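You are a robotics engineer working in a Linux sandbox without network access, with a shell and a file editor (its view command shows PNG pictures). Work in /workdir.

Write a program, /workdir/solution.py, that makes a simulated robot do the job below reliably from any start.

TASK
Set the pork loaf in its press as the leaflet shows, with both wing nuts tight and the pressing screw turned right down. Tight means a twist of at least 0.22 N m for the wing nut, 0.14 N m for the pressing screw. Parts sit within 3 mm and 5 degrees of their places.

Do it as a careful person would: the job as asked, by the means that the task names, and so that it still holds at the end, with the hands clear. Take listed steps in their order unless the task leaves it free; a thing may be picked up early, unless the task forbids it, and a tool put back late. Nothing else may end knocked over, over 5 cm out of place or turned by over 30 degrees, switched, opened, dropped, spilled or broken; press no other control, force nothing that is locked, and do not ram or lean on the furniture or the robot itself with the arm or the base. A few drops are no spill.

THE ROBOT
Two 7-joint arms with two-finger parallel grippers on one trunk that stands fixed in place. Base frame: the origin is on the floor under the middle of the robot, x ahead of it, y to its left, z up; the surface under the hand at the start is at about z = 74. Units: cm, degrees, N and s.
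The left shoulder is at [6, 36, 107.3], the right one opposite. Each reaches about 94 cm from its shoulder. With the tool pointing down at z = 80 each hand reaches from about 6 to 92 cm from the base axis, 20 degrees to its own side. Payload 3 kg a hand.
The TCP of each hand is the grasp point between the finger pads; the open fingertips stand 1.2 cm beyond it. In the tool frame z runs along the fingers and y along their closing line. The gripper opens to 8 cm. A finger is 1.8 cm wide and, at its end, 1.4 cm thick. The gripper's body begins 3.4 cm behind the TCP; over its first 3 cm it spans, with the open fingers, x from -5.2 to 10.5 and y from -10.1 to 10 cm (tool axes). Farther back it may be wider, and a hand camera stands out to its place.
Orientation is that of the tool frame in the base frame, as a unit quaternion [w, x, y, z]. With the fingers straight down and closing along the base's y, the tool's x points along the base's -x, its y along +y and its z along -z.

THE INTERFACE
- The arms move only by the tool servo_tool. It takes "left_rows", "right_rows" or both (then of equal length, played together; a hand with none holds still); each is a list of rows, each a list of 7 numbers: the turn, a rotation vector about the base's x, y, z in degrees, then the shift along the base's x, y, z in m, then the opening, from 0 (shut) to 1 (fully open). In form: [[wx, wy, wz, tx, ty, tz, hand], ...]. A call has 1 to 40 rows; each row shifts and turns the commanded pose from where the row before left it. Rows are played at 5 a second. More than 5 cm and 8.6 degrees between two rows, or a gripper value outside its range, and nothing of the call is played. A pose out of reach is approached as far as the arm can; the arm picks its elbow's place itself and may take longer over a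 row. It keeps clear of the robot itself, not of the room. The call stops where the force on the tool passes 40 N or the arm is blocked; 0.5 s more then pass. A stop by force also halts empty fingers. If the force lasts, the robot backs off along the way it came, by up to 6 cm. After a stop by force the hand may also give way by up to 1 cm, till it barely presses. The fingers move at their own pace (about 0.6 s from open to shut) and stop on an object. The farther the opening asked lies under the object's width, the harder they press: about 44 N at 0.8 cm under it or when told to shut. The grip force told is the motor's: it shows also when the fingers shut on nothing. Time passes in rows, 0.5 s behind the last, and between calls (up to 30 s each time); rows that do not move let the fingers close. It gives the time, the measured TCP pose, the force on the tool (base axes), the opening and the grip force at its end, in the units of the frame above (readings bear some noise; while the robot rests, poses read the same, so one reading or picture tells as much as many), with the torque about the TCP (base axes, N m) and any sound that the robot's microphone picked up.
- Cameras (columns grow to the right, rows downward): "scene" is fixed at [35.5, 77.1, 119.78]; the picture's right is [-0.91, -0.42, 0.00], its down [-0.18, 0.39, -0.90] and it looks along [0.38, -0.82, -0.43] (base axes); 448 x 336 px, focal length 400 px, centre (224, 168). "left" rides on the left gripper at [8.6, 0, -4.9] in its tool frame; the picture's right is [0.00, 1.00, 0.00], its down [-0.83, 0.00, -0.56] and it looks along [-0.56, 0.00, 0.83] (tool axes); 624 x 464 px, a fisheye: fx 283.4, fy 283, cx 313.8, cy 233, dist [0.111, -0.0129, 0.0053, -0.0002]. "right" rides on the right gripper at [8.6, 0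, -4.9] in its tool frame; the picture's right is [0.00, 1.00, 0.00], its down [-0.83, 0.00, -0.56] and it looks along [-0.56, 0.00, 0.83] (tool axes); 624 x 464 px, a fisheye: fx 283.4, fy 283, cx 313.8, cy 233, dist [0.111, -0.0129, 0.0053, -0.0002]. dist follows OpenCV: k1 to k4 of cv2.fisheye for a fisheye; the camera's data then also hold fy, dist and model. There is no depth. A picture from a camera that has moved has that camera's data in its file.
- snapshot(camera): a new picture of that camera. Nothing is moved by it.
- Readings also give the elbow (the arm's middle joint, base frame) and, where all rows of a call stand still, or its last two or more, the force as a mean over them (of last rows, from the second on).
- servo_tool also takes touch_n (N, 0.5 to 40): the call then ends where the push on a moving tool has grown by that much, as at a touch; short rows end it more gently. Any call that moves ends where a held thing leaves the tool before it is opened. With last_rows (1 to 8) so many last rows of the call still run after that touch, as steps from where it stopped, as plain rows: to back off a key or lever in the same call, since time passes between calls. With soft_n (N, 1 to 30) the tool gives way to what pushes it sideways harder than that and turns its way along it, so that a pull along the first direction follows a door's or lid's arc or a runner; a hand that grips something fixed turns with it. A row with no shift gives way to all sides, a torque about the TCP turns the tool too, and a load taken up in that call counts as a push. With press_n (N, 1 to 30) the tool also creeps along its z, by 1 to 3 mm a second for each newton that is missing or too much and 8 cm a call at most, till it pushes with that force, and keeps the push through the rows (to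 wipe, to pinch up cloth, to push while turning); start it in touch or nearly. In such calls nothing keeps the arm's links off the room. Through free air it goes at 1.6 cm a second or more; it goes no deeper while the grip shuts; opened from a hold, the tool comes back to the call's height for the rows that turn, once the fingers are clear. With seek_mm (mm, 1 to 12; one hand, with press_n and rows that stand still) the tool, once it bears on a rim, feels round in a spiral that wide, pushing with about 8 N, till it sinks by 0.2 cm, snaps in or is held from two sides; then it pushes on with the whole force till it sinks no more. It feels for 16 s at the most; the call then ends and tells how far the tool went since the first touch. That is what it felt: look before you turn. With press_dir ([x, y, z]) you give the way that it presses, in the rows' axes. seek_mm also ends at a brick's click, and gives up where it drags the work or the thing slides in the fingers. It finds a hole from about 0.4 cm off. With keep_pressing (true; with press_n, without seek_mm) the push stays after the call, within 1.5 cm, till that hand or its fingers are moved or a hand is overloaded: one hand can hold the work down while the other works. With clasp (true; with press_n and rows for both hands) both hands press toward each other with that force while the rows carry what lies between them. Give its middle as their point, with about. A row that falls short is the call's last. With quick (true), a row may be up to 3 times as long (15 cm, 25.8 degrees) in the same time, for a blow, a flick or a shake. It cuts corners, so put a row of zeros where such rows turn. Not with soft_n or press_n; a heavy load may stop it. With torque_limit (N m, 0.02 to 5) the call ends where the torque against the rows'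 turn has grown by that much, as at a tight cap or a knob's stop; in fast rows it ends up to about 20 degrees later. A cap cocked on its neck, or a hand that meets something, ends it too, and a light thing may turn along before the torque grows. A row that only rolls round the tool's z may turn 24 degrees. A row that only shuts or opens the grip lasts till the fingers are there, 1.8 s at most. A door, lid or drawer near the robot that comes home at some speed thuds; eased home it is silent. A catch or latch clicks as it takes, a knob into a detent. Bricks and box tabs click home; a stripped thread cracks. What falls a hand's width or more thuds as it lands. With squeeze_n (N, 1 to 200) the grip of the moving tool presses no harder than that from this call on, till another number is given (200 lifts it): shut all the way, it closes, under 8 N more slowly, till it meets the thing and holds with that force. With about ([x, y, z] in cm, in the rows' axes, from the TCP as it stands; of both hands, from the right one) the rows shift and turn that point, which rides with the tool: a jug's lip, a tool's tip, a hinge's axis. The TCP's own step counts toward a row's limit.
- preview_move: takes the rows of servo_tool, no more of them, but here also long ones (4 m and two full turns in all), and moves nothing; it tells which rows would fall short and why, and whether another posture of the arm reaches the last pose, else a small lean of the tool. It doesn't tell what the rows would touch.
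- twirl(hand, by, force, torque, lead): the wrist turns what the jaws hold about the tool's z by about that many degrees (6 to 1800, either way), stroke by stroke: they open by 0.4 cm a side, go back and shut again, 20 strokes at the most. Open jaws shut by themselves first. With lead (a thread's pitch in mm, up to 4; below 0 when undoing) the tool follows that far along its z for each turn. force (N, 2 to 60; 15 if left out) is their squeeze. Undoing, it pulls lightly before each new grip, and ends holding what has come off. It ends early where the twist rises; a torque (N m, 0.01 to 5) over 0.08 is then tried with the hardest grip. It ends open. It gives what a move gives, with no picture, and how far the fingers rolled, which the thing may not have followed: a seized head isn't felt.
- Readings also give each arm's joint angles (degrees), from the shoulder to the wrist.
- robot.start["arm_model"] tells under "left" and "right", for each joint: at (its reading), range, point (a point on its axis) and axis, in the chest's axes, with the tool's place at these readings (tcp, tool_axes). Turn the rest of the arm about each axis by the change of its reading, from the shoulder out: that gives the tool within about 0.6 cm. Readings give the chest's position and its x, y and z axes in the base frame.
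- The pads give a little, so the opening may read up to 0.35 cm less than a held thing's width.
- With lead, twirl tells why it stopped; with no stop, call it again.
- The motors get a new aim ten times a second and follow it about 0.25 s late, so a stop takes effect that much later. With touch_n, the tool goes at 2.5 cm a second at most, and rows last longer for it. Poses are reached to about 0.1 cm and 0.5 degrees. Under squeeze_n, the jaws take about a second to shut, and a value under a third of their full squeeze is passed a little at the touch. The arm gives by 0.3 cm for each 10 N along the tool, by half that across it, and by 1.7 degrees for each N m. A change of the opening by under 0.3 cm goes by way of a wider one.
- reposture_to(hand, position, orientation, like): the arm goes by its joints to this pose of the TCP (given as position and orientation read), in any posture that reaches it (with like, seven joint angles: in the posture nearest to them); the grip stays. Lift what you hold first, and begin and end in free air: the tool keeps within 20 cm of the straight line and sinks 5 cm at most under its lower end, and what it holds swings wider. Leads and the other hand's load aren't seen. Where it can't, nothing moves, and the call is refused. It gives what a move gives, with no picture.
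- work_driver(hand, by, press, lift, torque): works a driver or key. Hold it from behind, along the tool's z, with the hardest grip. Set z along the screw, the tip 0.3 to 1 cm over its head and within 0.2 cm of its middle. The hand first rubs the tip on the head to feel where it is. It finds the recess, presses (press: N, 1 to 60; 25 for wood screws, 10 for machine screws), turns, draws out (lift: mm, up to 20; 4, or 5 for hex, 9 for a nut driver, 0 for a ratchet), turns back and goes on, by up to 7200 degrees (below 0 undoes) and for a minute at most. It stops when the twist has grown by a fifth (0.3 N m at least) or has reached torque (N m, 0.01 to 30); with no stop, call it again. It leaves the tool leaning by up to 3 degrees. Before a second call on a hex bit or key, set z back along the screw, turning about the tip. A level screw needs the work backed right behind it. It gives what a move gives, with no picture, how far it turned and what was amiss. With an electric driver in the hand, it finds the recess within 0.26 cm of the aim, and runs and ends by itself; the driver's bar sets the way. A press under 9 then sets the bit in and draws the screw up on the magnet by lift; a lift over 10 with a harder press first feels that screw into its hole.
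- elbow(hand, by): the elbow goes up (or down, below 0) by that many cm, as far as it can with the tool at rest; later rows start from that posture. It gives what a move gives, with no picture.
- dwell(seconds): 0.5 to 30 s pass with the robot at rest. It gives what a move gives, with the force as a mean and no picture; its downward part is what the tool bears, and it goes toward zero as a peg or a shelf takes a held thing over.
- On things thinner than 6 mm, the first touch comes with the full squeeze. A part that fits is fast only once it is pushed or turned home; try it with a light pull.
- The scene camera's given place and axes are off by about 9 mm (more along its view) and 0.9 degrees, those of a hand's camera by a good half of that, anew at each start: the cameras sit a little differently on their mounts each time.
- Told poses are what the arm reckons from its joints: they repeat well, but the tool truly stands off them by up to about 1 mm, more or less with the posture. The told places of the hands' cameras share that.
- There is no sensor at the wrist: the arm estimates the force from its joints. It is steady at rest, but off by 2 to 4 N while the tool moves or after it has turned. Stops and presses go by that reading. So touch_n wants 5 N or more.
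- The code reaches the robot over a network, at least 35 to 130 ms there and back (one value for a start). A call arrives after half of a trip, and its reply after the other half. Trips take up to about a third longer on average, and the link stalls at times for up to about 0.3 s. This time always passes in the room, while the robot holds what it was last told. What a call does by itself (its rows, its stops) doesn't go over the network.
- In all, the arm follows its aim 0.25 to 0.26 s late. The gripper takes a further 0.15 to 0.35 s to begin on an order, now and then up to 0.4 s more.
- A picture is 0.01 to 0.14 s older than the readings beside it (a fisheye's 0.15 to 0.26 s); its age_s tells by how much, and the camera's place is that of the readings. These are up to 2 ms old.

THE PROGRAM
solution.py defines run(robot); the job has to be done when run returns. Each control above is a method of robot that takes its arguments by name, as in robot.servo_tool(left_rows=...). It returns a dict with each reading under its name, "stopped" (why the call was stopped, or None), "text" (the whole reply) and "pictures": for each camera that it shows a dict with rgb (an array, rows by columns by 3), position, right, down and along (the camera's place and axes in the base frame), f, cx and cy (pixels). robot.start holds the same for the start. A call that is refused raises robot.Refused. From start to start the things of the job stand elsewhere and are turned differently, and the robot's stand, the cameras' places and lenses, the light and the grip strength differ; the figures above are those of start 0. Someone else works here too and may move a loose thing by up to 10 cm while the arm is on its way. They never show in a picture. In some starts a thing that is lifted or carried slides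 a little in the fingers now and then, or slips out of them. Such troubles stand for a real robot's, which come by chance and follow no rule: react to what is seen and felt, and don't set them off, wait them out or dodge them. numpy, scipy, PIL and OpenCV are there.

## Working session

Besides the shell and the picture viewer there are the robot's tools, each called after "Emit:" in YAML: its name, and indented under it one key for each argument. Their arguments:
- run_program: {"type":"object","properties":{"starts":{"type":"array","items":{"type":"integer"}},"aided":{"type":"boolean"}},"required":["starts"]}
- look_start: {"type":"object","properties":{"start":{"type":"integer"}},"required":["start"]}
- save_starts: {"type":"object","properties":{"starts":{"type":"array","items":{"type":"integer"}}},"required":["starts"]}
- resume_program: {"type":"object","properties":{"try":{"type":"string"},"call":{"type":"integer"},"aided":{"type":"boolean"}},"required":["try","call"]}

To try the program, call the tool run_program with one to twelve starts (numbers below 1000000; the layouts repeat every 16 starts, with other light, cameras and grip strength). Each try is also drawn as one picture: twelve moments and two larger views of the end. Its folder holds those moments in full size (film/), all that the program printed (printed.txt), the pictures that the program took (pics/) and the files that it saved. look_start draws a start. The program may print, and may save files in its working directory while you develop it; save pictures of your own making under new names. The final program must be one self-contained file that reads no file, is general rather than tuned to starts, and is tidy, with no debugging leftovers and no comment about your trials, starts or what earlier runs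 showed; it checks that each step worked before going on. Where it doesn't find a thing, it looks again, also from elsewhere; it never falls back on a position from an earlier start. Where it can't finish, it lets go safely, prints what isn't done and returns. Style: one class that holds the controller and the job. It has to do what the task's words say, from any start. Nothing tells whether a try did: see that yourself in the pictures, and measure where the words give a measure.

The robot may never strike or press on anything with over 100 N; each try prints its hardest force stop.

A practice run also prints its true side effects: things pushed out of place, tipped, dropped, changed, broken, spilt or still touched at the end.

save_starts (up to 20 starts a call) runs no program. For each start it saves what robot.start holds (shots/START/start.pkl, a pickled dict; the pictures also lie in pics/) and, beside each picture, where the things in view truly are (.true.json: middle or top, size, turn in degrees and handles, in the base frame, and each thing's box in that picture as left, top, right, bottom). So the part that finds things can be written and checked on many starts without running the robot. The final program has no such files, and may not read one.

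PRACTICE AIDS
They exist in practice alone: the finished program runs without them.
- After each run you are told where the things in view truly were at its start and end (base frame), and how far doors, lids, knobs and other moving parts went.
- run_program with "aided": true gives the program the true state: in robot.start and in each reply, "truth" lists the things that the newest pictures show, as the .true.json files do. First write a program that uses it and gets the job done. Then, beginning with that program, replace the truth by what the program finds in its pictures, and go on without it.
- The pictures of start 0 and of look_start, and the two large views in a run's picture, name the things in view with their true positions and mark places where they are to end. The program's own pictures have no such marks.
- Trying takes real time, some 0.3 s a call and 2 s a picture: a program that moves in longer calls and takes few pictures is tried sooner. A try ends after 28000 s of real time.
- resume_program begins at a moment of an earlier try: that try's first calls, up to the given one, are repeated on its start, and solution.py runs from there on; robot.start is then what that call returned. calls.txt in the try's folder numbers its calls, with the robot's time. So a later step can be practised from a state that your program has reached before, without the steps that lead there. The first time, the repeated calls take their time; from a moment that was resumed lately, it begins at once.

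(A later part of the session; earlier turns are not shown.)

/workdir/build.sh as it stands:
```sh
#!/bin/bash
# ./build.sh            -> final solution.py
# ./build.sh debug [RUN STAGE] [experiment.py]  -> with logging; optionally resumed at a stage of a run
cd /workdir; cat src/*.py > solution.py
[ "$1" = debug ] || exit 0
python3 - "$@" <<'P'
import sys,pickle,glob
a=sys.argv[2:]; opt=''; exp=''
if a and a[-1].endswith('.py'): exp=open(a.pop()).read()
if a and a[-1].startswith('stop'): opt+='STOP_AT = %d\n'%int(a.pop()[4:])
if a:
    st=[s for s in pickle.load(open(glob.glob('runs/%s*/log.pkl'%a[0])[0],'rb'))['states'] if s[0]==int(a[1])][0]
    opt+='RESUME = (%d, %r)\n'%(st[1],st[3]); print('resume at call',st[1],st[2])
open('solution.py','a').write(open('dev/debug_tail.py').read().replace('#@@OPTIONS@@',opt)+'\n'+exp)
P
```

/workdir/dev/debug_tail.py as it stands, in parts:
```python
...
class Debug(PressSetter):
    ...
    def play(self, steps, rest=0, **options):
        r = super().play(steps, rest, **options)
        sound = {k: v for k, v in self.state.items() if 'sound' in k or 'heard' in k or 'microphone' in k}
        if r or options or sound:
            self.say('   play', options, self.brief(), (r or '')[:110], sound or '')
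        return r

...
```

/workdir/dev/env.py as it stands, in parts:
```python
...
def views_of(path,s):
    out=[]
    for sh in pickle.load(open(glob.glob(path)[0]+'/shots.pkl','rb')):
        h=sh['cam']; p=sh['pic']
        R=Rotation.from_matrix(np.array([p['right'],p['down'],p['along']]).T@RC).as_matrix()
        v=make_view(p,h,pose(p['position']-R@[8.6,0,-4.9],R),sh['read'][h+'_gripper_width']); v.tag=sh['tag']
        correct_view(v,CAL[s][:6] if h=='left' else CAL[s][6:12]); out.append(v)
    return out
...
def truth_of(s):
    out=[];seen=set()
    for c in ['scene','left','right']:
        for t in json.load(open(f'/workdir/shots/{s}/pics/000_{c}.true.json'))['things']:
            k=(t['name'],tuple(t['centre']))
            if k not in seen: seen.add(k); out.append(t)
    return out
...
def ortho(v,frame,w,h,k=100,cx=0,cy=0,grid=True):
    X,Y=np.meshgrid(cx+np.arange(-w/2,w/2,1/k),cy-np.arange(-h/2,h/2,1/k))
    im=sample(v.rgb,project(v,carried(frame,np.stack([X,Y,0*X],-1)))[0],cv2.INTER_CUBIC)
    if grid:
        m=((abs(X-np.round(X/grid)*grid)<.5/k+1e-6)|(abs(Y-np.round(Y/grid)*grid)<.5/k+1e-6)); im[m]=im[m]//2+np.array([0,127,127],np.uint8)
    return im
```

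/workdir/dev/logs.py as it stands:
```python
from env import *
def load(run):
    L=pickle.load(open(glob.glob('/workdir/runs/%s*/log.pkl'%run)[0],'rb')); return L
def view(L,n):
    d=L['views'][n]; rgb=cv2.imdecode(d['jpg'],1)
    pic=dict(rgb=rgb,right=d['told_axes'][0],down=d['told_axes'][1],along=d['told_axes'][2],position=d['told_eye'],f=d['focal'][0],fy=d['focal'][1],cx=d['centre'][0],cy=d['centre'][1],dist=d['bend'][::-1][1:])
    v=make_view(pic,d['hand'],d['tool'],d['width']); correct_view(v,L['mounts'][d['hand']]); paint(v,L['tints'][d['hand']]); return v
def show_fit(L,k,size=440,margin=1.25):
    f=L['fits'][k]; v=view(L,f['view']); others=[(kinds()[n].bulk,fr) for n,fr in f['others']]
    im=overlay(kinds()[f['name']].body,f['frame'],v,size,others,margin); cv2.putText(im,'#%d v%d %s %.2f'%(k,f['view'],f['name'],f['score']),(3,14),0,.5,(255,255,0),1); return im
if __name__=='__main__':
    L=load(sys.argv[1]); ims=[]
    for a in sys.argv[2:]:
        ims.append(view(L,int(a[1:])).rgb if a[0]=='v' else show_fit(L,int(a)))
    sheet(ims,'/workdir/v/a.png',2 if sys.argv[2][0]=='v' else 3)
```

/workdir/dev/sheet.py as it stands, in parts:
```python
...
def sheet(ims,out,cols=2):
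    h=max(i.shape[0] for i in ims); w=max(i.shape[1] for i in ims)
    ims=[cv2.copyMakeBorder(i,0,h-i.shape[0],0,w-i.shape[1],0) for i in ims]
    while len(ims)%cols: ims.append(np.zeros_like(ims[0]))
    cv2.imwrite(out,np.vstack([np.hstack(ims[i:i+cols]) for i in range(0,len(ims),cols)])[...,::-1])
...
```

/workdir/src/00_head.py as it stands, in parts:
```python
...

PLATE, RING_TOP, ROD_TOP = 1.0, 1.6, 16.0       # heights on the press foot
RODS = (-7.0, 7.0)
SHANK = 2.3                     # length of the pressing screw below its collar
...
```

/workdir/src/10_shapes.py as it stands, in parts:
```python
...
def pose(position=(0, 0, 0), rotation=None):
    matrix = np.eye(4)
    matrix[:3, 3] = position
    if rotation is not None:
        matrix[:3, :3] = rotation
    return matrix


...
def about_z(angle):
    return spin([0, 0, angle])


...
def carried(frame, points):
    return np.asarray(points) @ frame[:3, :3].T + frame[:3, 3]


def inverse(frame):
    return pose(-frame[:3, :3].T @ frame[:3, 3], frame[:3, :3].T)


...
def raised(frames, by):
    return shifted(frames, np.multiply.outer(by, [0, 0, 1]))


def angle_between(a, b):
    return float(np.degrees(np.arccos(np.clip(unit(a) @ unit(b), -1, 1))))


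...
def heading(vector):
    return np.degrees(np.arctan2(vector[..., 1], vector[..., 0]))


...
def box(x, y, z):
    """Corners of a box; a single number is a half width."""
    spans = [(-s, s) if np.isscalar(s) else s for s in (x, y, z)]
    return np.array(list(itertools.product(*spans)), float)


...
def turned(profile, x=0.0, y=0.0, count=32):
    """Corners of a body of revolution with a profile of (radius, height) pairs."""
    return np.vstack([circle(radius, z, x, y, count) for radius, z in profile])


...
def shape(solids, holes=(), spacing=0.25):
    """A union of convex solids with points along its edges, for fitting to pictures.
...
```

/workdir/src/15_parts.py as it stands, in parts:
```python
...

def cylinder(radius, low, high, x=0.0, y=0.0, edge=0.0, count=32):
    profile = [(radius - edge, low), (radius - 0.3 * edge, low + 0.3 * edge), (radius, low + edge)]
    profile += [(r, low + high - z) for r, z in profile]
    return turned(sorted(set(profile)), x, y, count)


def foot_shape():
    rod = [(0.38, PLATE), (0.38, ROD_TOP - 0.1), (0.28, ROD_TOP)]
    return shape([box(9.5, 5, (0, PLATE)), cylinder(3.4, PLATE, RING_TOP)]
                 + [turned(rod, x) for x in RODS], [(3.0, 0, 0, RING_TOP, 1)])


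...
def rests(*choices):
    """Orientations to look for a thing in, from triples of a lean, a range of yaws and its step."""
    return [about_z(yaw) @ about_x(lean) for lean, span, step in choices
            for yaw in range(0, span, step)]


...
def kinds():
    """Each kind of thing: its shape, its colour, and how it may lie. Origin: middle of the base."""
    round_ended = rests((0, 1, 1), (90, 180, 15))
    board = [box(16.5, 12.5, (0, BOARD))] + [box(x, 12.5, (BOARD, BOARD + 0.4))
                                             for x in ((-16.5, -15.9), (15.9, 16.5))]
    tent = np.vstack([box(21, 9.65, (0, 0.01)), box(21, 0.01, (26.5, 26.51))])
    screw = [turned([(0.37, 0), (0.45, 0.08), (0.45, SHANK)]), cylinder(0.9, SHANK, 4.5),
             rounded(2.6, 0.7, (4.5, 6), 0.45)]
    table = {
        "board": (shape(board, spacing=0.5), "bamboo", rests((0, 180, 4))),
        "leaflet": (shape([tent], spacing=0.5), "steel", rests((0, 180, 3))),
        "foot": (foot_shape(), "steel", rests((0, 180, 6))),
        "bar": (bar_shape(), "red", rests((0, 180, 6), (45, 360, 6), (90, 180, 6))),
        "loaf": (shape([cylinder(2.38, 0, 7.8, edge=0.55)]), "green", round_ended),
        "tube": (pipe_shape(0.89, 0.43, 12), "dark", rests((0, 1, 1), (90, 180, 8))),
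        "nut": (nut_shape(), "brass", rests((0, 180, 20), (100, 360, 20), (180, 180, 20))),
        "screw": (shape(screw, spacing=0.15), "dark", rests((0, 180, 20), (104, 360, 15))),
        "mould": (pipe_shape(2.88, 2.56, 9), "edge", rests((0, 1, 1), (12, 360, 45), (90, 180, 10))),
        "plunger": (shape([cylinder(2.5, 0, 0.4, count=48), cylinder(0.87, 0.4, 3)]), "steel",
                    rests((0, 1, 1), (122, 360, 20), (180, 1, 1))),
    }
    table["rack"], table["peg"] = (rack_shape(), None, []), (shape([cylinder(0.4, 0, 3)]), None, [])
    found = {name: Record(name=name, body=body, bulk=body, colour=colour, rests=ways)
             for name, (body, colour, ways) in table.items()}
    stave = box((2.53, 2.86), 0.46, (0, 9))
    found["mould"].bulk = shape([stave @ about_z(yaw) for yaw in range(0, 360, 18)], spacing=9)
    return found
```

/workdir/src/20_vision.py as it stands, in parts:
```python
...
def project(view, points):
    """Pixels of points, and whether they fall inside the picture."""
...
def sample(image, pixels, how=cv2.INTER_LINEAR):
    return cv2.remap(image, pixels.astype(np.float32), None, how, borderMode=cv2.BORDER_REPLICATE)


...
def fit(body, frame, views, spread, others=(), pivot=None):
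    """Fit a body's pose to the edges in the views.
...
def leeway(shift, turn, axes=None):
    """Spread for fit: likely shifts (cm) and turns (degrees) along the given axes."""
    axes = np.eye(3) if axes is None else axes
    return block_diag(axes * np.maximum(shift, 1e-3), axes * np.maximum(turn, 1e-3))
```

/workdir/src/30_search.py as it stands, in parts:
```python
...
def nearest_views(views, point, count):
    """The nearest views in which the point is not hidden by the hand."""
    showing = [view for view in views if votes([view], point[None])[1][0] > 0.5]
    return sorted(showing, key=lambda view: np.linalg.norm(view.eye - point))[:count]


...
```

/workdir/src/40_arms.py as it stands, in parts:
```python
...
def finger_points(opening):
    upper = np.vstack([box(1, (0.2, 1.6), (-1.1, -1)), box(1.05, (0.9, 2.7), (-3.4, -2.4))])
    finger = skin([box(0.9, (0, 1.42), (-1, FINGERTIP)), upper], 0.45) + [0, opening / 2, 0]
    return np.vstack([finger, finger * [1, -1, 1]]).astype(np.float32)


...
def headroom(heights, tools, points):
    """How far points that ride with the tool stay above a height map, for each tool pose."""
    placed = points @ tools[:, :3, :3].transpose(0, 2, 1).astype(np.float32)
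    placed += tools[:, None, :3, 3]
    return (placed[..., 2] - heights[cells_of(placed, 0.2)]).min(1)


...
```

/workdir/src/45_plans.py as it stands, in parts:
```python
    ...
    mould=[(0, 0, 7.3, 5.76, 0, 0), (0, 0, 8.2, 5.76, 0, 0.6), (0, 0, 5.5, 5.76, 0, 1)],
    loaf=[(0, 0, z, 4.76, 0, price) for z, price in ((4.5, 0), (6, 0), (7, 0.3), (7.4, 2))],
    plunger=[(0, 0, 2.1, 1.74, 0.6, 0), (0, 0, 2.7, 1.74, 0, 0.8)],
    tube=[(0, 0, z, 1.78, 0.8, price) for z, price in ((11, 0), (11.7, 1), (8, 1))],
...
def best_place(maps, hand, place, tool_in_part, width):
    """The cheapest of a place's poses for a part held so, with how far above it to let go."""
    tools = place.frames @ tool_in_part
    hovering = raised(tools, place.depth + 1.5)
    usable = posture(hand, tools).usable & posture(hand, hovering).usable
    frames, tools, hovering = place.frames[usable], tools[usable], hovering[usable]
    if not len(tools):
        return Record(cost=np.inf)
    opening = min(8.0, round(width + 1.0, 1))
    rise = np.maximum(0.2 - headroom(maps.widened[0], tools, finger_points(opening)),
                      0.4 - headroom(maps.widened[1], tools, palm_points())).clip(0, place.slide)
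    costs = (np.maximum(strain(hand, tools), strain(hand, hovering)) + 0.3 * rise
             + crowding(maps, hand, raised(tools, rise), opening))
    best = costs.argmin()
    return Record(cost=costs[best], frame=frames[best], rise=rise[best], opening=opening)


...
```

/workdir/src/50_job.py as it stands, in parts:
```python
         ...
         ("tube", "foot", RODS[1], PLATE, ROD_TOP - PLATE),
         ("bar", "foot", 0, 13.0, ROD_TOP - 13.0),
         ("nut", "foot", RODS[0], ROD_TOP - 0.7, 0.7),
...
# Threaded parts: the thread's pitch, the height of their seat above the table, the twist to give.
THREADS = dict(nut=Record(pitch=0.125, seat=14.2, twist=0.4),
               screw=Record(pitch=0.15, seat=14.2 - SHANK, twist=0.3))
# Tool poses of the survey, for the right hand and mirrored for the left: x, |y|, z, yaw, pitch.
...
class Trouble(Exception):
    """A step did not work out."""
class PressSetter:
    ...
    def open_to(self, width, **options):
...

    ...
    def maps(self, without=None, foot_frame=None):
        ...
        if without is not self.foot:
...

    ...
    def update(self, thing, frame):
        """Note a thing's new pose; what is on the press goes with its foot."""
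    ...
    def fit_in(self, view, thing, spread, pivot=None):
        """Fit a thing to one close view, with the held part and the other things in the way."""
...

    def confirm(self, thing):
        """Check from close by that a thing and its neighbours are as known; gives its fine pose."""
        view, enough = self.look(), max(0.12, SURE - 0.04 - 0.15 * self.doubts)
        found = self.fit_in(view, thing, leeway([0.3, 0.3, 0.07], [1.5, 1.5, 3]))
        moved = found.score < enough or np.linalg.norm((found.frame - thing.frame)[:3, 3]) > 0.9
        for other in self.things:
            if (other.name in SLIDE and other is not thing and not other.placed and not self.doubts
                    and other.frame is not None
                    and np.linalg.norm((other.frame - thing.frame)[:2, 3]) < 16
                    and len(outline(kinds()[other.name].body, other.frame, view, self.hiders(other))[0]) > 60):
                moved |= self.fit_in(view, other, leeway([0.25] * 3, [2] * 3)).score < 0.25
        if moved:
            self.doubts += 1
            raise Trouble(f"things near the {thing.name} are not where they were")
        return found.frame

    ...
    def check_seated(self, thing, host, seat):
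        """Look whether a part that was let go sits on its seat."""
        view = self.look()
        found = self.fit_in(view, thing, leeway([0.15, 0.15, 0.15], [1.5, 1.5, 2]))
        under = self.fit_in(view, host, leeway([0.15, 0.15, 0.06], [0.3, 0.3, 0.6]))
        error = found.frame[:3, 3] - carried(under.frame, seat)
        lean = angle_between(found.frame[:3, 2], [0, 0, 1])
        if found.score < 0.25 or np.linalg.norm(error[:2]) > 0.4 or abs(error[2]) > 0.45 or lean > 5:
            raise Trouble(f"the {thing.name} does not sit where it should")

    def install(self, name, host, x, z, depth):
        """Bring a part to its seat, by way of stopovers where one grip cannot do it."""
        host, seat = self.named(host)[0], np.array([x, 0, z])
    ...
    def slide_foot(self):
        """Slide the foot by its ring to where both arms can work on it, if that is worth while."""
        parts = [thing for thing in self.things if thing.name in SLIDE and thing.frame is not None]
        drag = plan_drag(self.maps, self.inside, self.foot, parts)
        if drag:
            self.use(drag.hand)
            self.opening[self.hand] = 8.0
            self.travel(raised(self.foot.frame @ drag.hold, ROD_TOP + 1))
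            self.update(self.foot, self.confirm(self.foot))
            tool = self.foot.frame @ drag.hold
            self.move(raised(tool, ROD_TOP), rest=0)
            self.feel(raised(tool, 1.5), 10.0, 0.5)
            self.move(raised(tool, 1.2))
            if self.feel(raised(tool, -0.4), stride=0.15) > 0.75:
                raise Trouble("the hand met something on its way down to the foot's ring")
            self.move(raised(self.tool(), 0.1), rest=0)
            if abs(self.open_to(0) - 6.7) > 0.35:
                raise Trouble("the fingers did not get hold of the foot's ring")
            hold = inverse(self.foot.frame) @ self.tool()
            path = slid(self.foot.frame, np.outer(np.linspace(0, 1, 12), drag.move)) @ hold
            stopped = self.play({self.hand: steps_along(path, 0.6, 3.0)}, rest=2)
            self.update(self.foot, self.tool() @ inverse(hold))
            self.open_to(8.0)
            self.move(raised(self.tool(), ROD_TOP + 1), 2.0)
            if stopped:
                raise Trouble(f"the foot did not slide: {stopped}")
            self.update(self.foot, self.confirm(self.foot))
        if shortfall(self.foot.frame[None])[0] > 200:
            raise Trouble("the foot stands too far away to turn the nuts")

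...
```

View /workdir/v/a.png

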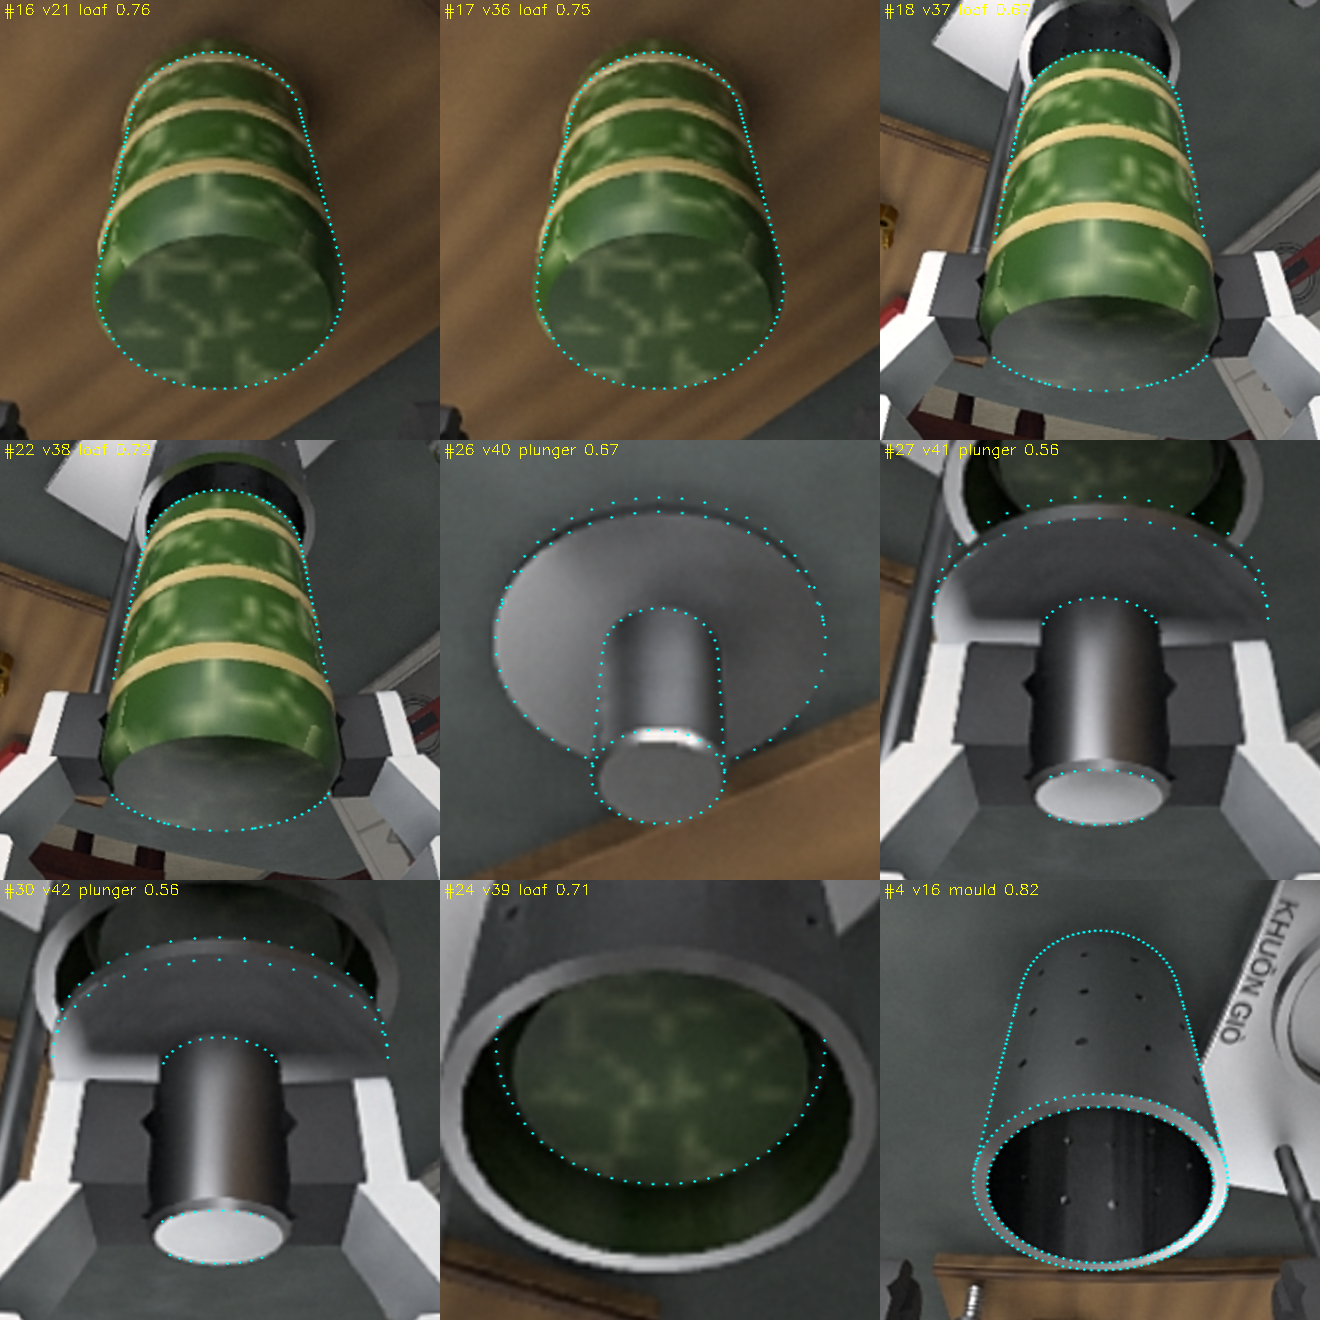

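```bash
cd /workdir/dev && cat > t_prof.py <<'E'
from logs import *
L=load('007')
def side(v,frame,r,z0,z1,k=90):
    # unwrap the surface at radius r facing the camera
    d=carried(inverse(frame),v.eye); a0=np.arctan2(d[1],d[0])
    A,Z=np.meshgrid(a0+np.linspace(-1.3,1.3,int(2.6*r*k)),np.arange(z1,z0,-1/k))
    im=sample(v.rgb,project(v,carried(frame,np.stack([r*np.cos(A),r*np.sin(A),Z],-1)))[0],cv2.INTER_CUBIC)
    for z in np.arange(np.ceil(z0),z1,1): im[int((z1-z)*k),::4]=(0,255,255)
    return im
v=view(L,21); body=kinds()['loaf'].body
r=fit(body,pose([72.0,36.1,74.8]),[v],leeway([.1,.1,.01],[.01,.01,.01])); print(r.frame[:3,3],r.score)
ims=[side(v,r.frame,2.4,-.5,8.5)]
ims.append(ortho(v,raised(r.frame,7.8),6,6,100,grid=0.5))
v=view(L,40); body=kinds()['plunger'].body
r=fit(body,pose([56.8,17.4,74]),[v],leeway([.1,.1,.01],[.01,.01,.01])); print(r.frame[:3,3],r.score)
d=carried(inverse(r.frame),v.eye); yaw=heading(d)
ims.append(np.vstack([side(v,r.frame,2.5,-.5,1.0)[:,:580],ortho(v,raised(r.frame@pose(rotation=about_z(yaw)),0.4),5.8,6,100,grid=0.5)[:,:580]]))
ims.append(ortho(v,raised(r.frame@pose(rotation=about_z(yaw)),3),3,3,200,grid=0.5))
sheet(ims,'/workdir/v/a.png',2)
E
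python3 t_prof.py
```

```text
[72.11 36.05 74.81] 0.6352375065736827
[56.88 17.32 74.  ] 0.6179941663729703
```

View /workdir/v/a.png

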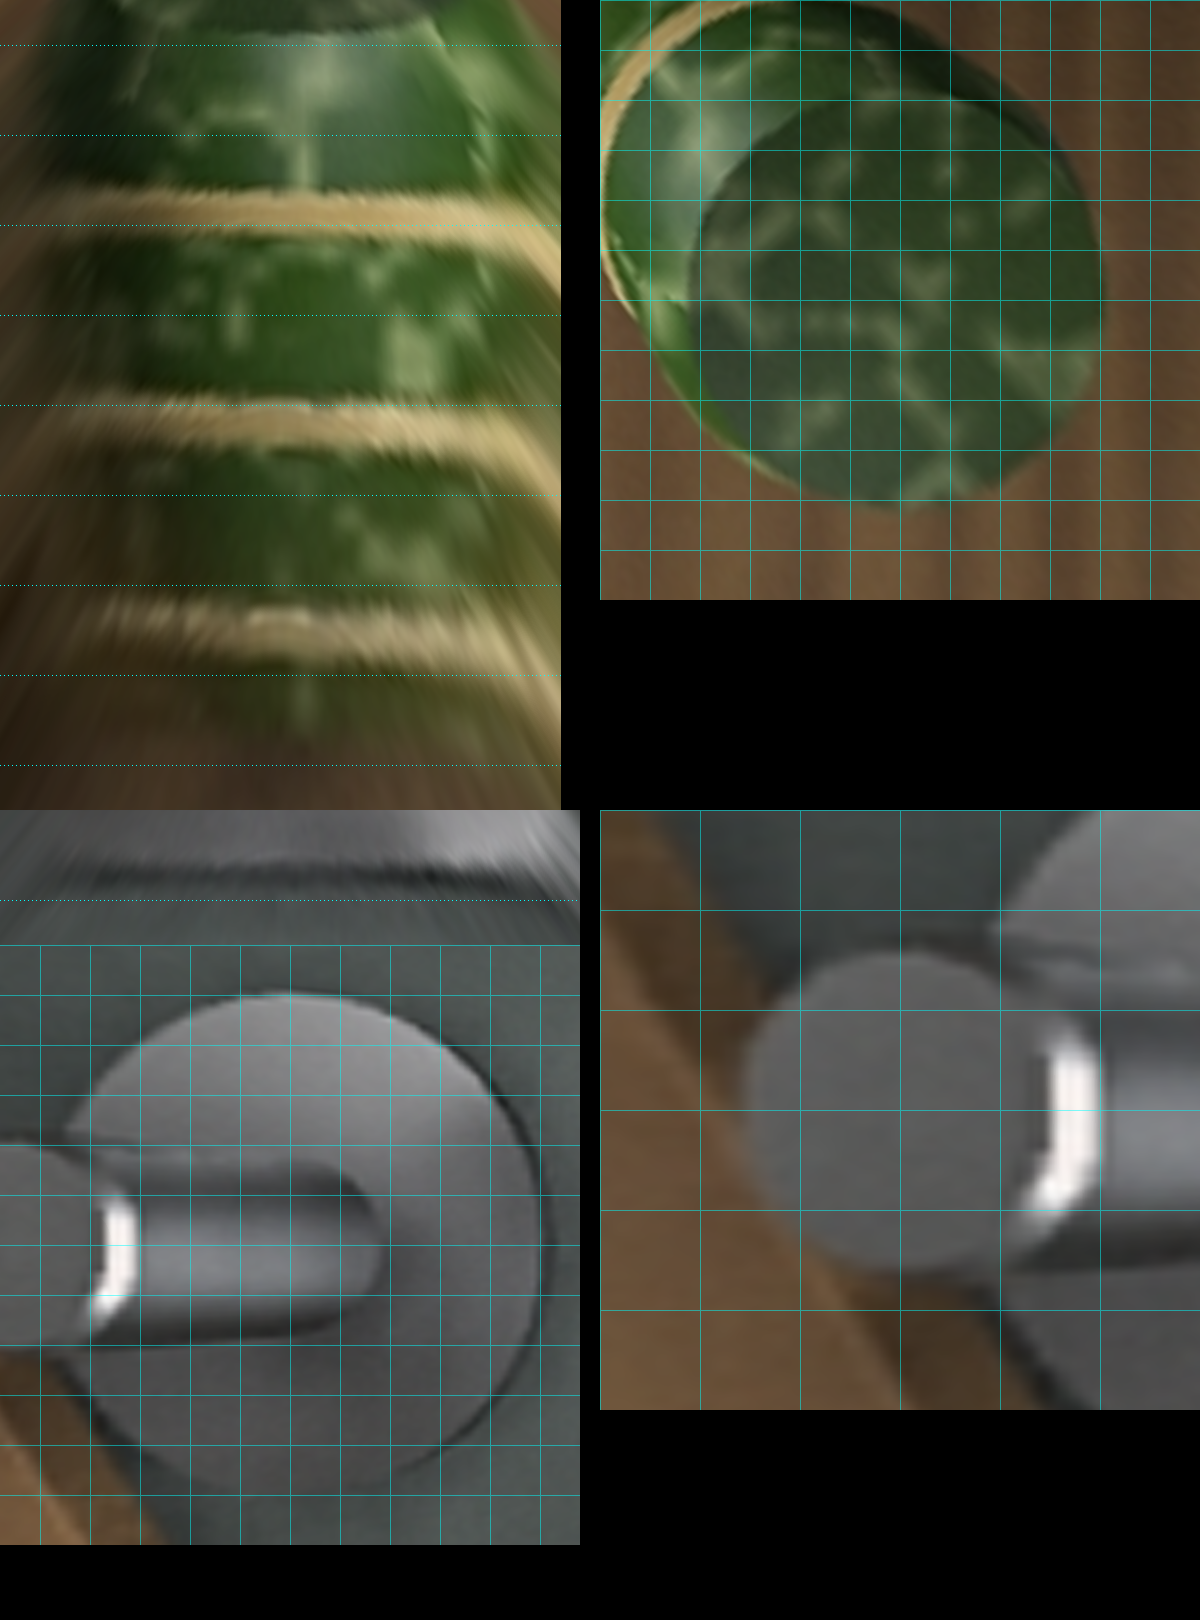

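```bash
cd /workdir/dev && cat > t_prof.py <<'E'
from logs import *
L=load('007')
V={n:view(L,n) for n in (21,36,37,38,40,41,42)}; sv=[view(L,n) for n in range(14)]
def loaf(r=2.38,top=2.08,e=0.55,rb=2.43,hw=.22,z1=1.56):
    prof=[(top,0),(r-.3*(r-top),.4*e),(r,e)]; prof+=[(a,7.8-b) for a,b in prof]
    return shape([turned(prof)]+[cylinder(rb,z-hw,z+hw) for z in (z1,3.9,7.8-z1)],[(top,0,0,7.8,1),(top,0,0,0,-1)])
def plunger(r=2.5,t=.4,c=.15,ch=.15,rs=.9,cs=.1):
    return shape([turned([(r-c,0),(r,ch),(r,t)],count=48),turned([(rs,t),(rs,3-cs),(rs-cs,3)])],[(rs-cs,0,0,3,1)])
def ev(body,ks,show=False):
    out=[]
    for k in ks:
        f=L['fits'][k]; v=V[f['view']]; oth=[(kinds()[n].bulk,fr) for n,fr in f['others']]
        r=fit(body,f['start'],[v],f['spread'],oth,f['pivot']); out.append(r.score)
        if show: print(k,round(r.score,2),r.frame[:3,3],(inverse(v.tool)@r.frame)[:3,3],'lean %.1f'%angle_between(r.frame[:3,2],[0,0,1]))
    f=L['fits'][ks[0]]; r=fit(body,f['start'],nearest_views(sv,f['start'][:3,3],7),leeway([.2]*3,[2]*3)); out.append(r.score)
    if show: print('sv',round(r.score,2),r.frame[:3,3],'lean %.1f'%angle_between(r.frame[:3,2],[0,0,1]))
    return np.mean(out)
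def opt(fn,p,steps,ks):
    best=ev(fn(**p),ks)
    for it in range(2):
        for k,s in steps.items():
            for d in (s,-s):
                while True:
                    q={**p,k:round(p[k]+d,3)}; e=ev(fn(**q),ks)
                    if e>best+1e-3: best,p=e,q
                    else: break
        print(round(best,3),p)
    ev(fn(**p),ks,True)
ev(kinds()['loaf'].body,[16,17,18,21],True)
opt(loaf,dict(r=2.38,top=2.08,e=.55,rb=2.43,hw=.22,z1=1.56),dict(r=.02,top=.04,e=.1,rb=.02,hw=.03,z1=.04),[16,17,18,21])
ev(kinds()['plunger'].body,[26,27,30],True)
opt(plunger,dict(r=2.5,t=.4,c=.15,ch=.15,rs=.9,cs=.1),dict(r=.02,t=.05,c=.05,ch=.05,rs=.02,cs=.02),[26,27,30])
E
OMP_NUM_THREADS=1 python3 t_prof.py
```

```text
16 0.76 [72.27 35.73 74.84] [-0.27  0.04 11.27] lean 3.5
17 0.75 [71.84 32.56 74.83] [-0.39 -0.04 11.46] lean 3.3
18 0.67 [70.75 -1.79 87.12] [0.32 0.02 6.82] lean 1.9
21 0.7 [70.8  -2.07 85.05] [0.34 0.04 6.83] lean 0.3
sv 0.67 [71.94 35.95 74.9 ] lean 1.1
0.777 {'r': 2.4, 'top': 2.08, 'e': 0.45, 'rb': 2.43, 'hw': 0.22, 'z1': 1.56}
0.777 {'r': 2.4, 'top': 2.08, 'e': 0.45, 'rb': 2.43, 'hw': 0.22, 'z1': 1.56}
16 0.79 [72.04 35.98 74.81] [ 0.06  0.03 11.29] lean 0.7
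17 0.77 [71.62 32.81 74.83] [-0.06 -0.04 11.46] lean 0.7
18 0.82 [70.87 -1.99 86.99] [0.09 0.01 6.95] lean 0.5
21 0.82 [70.93 -2.28 84.93] [0.1  0.05 6.96] lean 2.4
sv 0.69 [71.96 36.03 74.85] lean 0.3
26 0.67 [56.92 17.3  73.96] [-0.24  0.15  6.6 ] lean 1.8
27 0.56 [70.76 -1.92 86.94] [0.06 0.02 2.16] lean 1.8
30 0.56 [71.03 -2.17 85.04] [-0.05  0.05  2.25] lean 0.7
sv 0.82 [56.76 17.32 74.1 ] lean 0.7
0.781 {'r': 2.5, 't': 0.4, 'c': 0.15, 'ch': 0.15, 'rs': 0.9, 'cs': 0.1}
0.781 {'r': 2.5, 't': 0.4, 'c': 0.15, 'ch': 0.15, 'rs': 0.9, 'cs': 0.1}
26 0.73 [56.84 17.35 74.05] [-0.14  0.15  6.51] lean 0.2
27 0.8 [70.77 -1.95 86.96] [0.03 0.02 2.13] lean 0.3
30 0.76 [70.95 -2.06 85.13] [0.08 0.04 2.15] lean 1.3
sv 0.83 [56.76 17.32 74.09] lean 0.3
```

```bash
cd /workdir/dev && cat > t_foot.py <<'E'
from logs import *
L=load('007')
rod = [(0.38, 1.2), (0.38, ROD_TOP - 0.1), (0.28, ROD_TOP)]
base=shape([box(9.5, 5, (0, 1.2))] + [turned(rod, x) for x in RODS])
ims=[]
for k in (0,2):
    f=L['fits'][k]; v=view(L,f['view'])
    r=fit(base,f['frame'],[v],leeway([.2,.2,.1],[.1,.1,1])); print(r.score,r.frame[:3,3])
fr=r.frame; d=carried(inverse(fr),v.eye); print(d); fr=fr@pose(rotation=about_z(heading(d)))
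for z in (1.2,1.8): ims.append(ortho(v,raised(fr,z),8,8,80,grid=0.5))
for run,s in (('002',0),('003',3)):
    vs=views_of(f'/workdir/runs/{run}*',s); T=[t for t in truth_of(s) if t['name']=='press foot'][0]
    fr=pose([*T['centre'][:2],74],about_z(T['yaw'])); near=nearest_views(vs,fr[:3,3],6)
    r=fit(base,fr,near,leeway([.2,.2,.1],[.1,.1,1])); print(r.score,r.frame[:3,3],[carried(inverse(fr),v.eye).round(0) for v in near])
    v=near[0]; r=fit(base,r.frame,[v],leeway([.1,.1,.05],[.1,.1,.5])); fr=r.frame; fr=fr@pose(rotation=about_z(heading(carried(inverse(fr),v.eye))))
    ims.append(ortho(v,raised(fr,1.8),8,8,80,grid=0.5))
sheet(ims,'/workdir/v/a.png',2)
E
python3 t_foot.py
```

```text
0.819439684548875 [74.42 -2.92 73.78]
0.806391186913961 [70.69 -1.9  73.75]
[-7.72  3.59 24.47]Traceback (most recent call last):
  File "/workdir/dev/t_foot.py", line 13, in <module>
    fr=pose([*T['centre'][:2],74],about_z(T['yaw'])); near=nearest_views(vs,fr[:3,3],6)
                                                           ~~~~~~~~~~~~~^^^^^^^^^^^^^^^
  File "/workdir/src/30_search.py", line 165, in nearest_views
    showing = [view for view in views if votes([view], point[None])[1][0] > 0.5]
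                                         ~~~~~^^^^^^^^^^^^^^^^^^^^^
  File "/workdir/src/30_search.py", line 71, in votes
    total[inside] += view.paint[rows, columns]
                     ^^^^^^^^^^
AttributeError: 'types.SimpleNamespace' object has no attribute 'paint'
```

View /workdir/v/a.png

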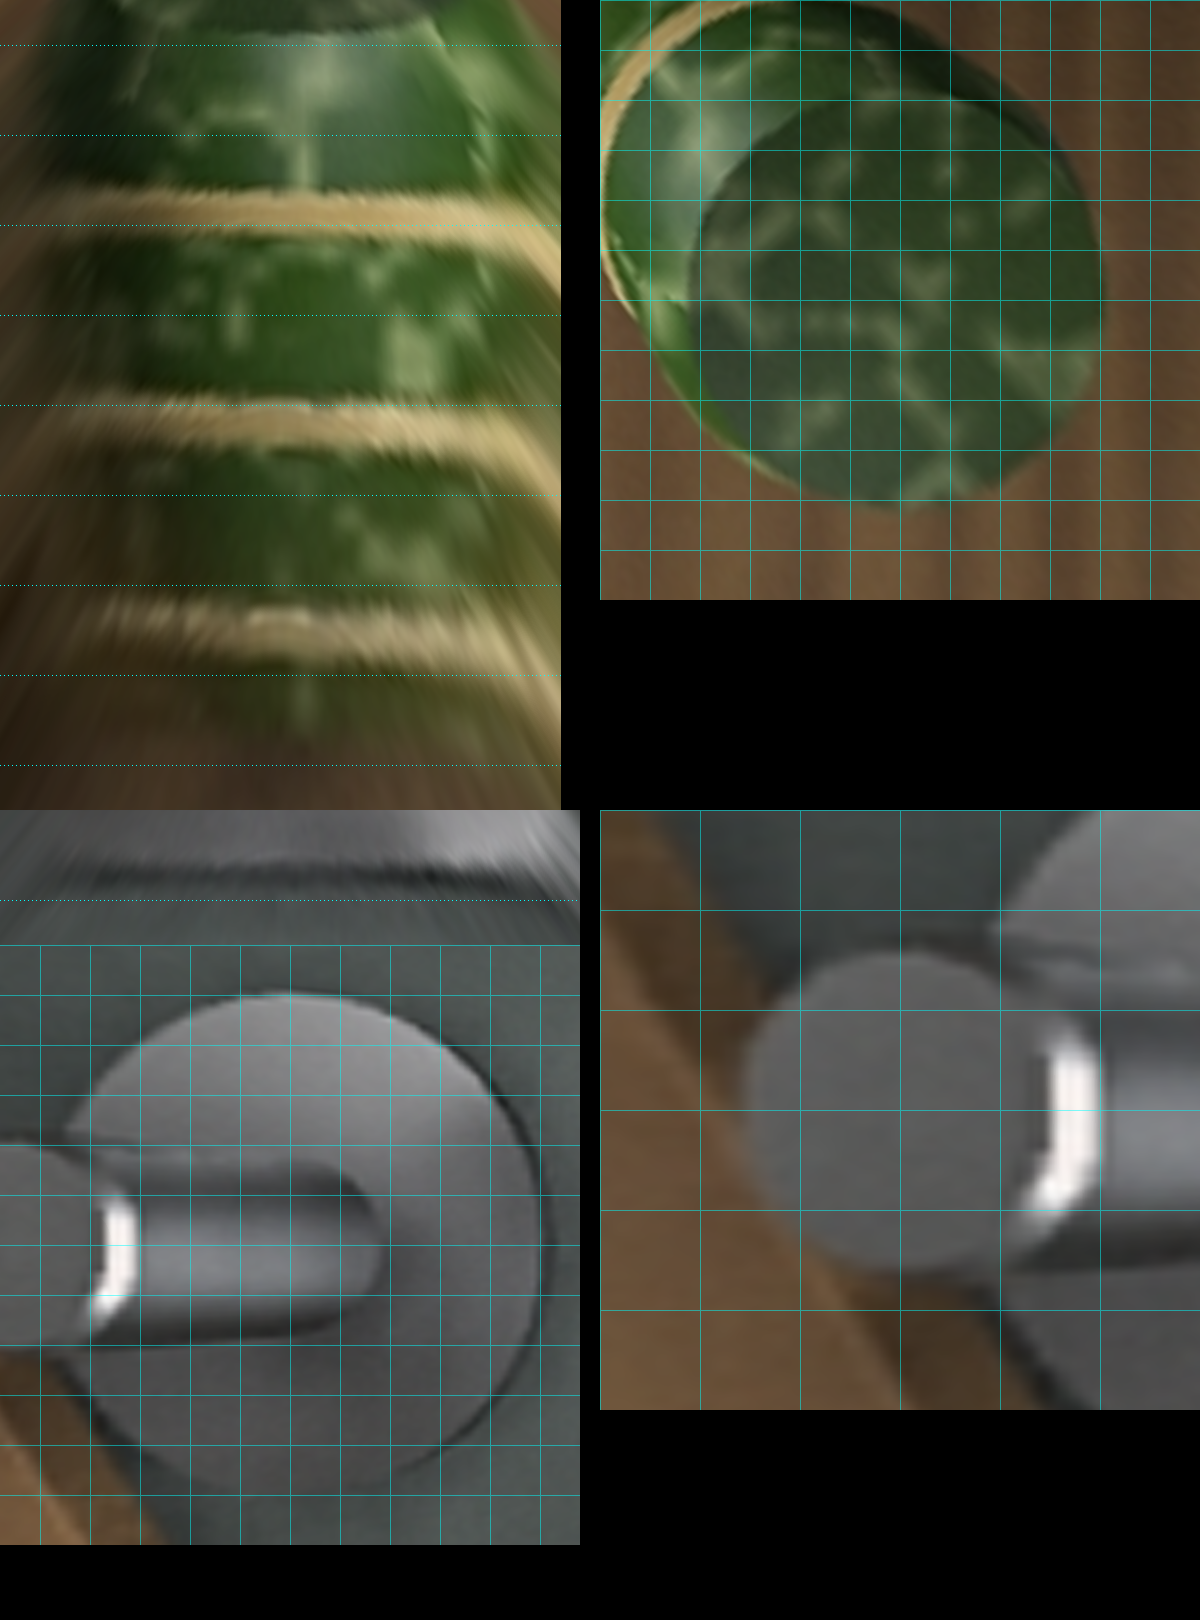

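```bash
cd /workdir/dev && sed -i 's/near=nearest_views(vs,fr\[:3,3\],6)/near=sorted([v for v in vs if project(v,fr[:3,3])[1]],key=lambda v:np.linalg.norm(v.eye-fr[:3,3]))[:6]/' t_foot.py && python3 t_foot.py && python3 -c "
import cv2; im=cv2.imread('/workdir/v/a.png'); cv2.imwrite('/workdir/v/a.png',cv2.resize(im,None,fx=.8,fy=.8,interpolation=cv2.INTER_AREA))"
```

```text
0.819439684548875 [74.42 -2.92 73.78]
0.806391186913961 [70.69 -1.9  73.75]
[-7.72  3.59 24.47]
0.6713935941554086 [63.89 -1.67 73.95] [array([ -8., -17.,  13.]), array([-15.,   7.,  23.]), array([ -7., -22.,  17.]), array([-4.,  2., 29.]), array([-25., -17.,  12.]), array([ 6., 19., 26.])]
0.5939112371133444 [63.6  -1.21 74.02] [array([ -1., -18.,  11.]), array([  6., -13.,  20.]), array([12., -9., 25.]), array([-0., -7., 28.]), array([ 18., -22.,   8.]), array([ 21., -16.,  17.])]
```

View /workdir/v/a.png

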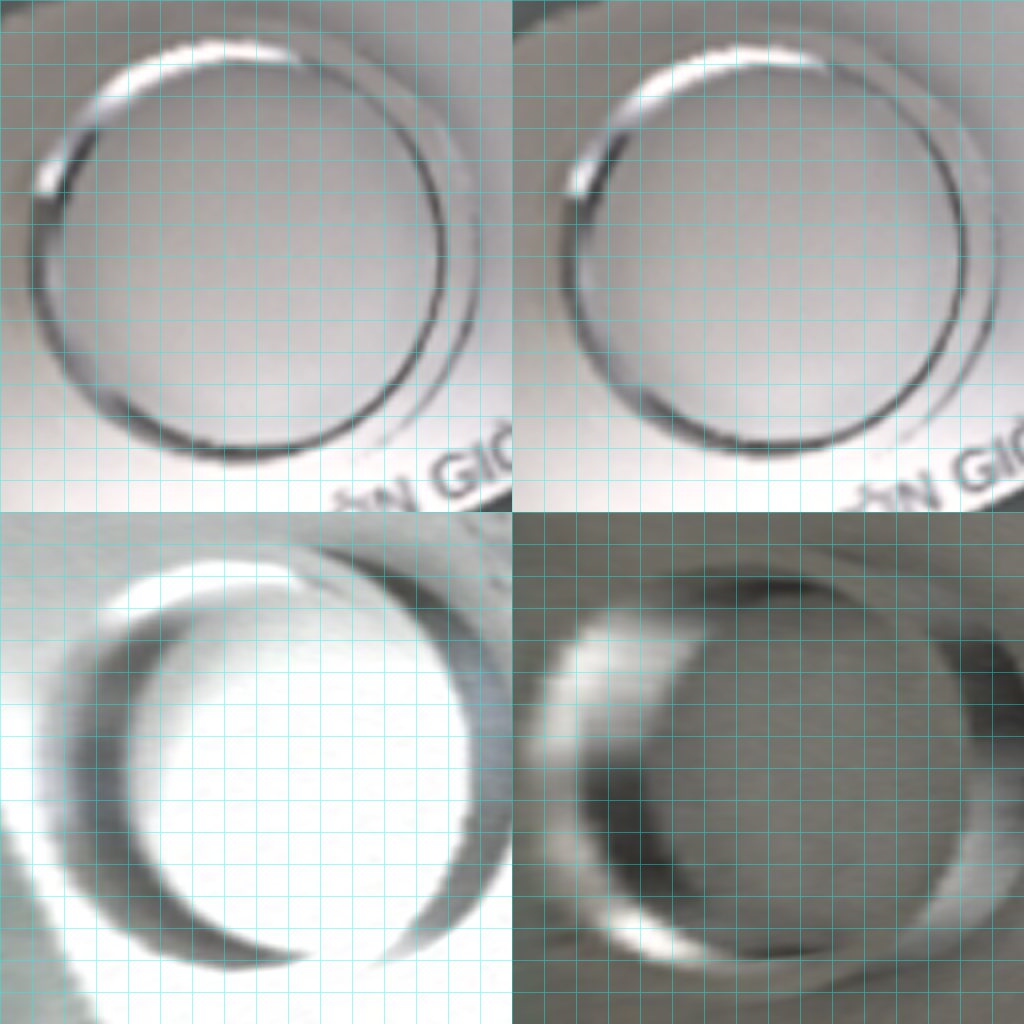

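```bash
cd /workdir && python3 - <<'E'
import re
def sub(f,a,b):
    s=open(f).read(); assert s.count(a)==1,(f,a,s.count(a)); open(f,'w').write(s.replace(a,b))
sub('src/00_head.py','PLATE, RING_TOP, ROD_TOP = 1.0, 1.6, 16.0       # heights on the press foot','PLATE, RING_TOP, ROD_TOP = 1.2, 1.8, 16.0       # heights on the press foot\nTUBE_TOP, BAR_TOP = 13.2, 14.4')
sub('src/15_parts.py','cylinder(3.4, PLATE, RING_TOP)]','cylinder(3.48, PLATE, RING_TOP)]')
sub('src/15_parts.py','[(3.0, 0, 0, RING_TOP, 1)]','[(3.18, 0, 0, RING_TOP, 1)]')
sub('src/15_parts.py','''def cylinder(radius, low, high, x=0.0, y=0.0, edge=0.0, count=32):
    profile = [(radius - edge, low), (radius - 0.3 * edge, low + 0.3 * edge), (radius, low + edge)]
    profile += [(r, low + high - z) for r, z in profile]
    return turned(sorted(set(profile)), x, y, count)
''','''def cylinder(radius, low, high, x=0.0, y=0.0, count=32):
    return turned([(radius, low), (radius, high)], x, y, count)


def loaf_shape():
    end = [(2.08, 0), (2.3, 0.18), (2.4, 0.45)]
    ties = [cylinder(2.43, z - 0.22, z + 0.22) for z in (1.56, 3.9, 6.24)]
    return shape([turned(end + [(radius, 7.8 - z) for radius, z in end])] + ties,
                 [(2.08, 0, 0, 7.8, 1), (2.08, 0, 0, 0, -1)])


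def plunger_shape():
    return shape([turned([(2.35, 0), (2.5, 0.15), (2.5, 0.4)], count=48),
                  turned([(0.9, 0.4), (0.9, 2.9), (0.8, 3)])], [(0.8, 0, 0, 3, 1)])
''')
sub('src/15_parts.py','shape([cylinder(2.38, 0, 7.8, edge=0.55)])','loaf_shape()')
sub('src/15_parts.py','''(shape([cylinder(2.5, 0, 0.4, count=48), cylinder(0.87, 0.4, 3)]), "steel",
                    rests(''','(plunger_shape(), "steel", rests(')
sub('src/45_plans.py','plunger=[(0, 0, 2.1, 1.74, 0.6, 0), (0, 0, 2.7, 1.74, 0, 0.8)]','plunger=[(0, 0, 2.75, 1.8, 0.2, 0), (0, 0, 2.1, 1.8, 0.6, 1)]')
sub('src/45_plans.py','(0, 0, z, 4.76, 0, price)','(0, 0, z, 4.84, 0, price)')
sub('src/45_plans.py','0.2 - headroom(maps.widened[0], tools, finger_points(opening)),','0.3 - headroom(maps.widened[0], tools, finger_points(opening)),')
J='src/50_job.py'
sub(J,'("bar", "foot", 0, 13.0, ROD_TOP - 13.0)','("bar", "foot", 0, TUBE_TOP, ROD_TOP - TUBE_TOP)')
sub(J,'seat=14.2,','seat=BAR_TOP,'); sub(J,'seat=14.2 - SHANK','seat=BAR_TOP - SHANK')
sub(J,'''        found = self.fit_in(view, thing, leeway([0.3, 0.3, 0.07], [1.5, 1.5, 3]))
''','''        lean = 0.3 if thing.frame[2, 2] > 0.9999 else 1.5
        found = self.fit_in(view, thing, leeway([0.3, 0.3, 0.07], [lean, lean, 3]))
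''')
sub(J,'abs(self.open_to(0) - 6.7) > 0.35','abs(self.open_to(0) - 6.85) > 0.4')
sub(J,'''            raise Trouble(f"the {thing.name} does not sit where it should")
''','''            raise Trouble(f"the {thing.name} does not sit where it should")
        if host is self.foot:
            self.update(host, under.frame)
''')
sub('dev/debug_tail.py','''        if r or options or sound:''','''        if r or options or sound or (self.hand and self.opening[self.hand] == 0 and not self.held):''')
E
./build.sh debug stop9
```

```text
(no output)
```

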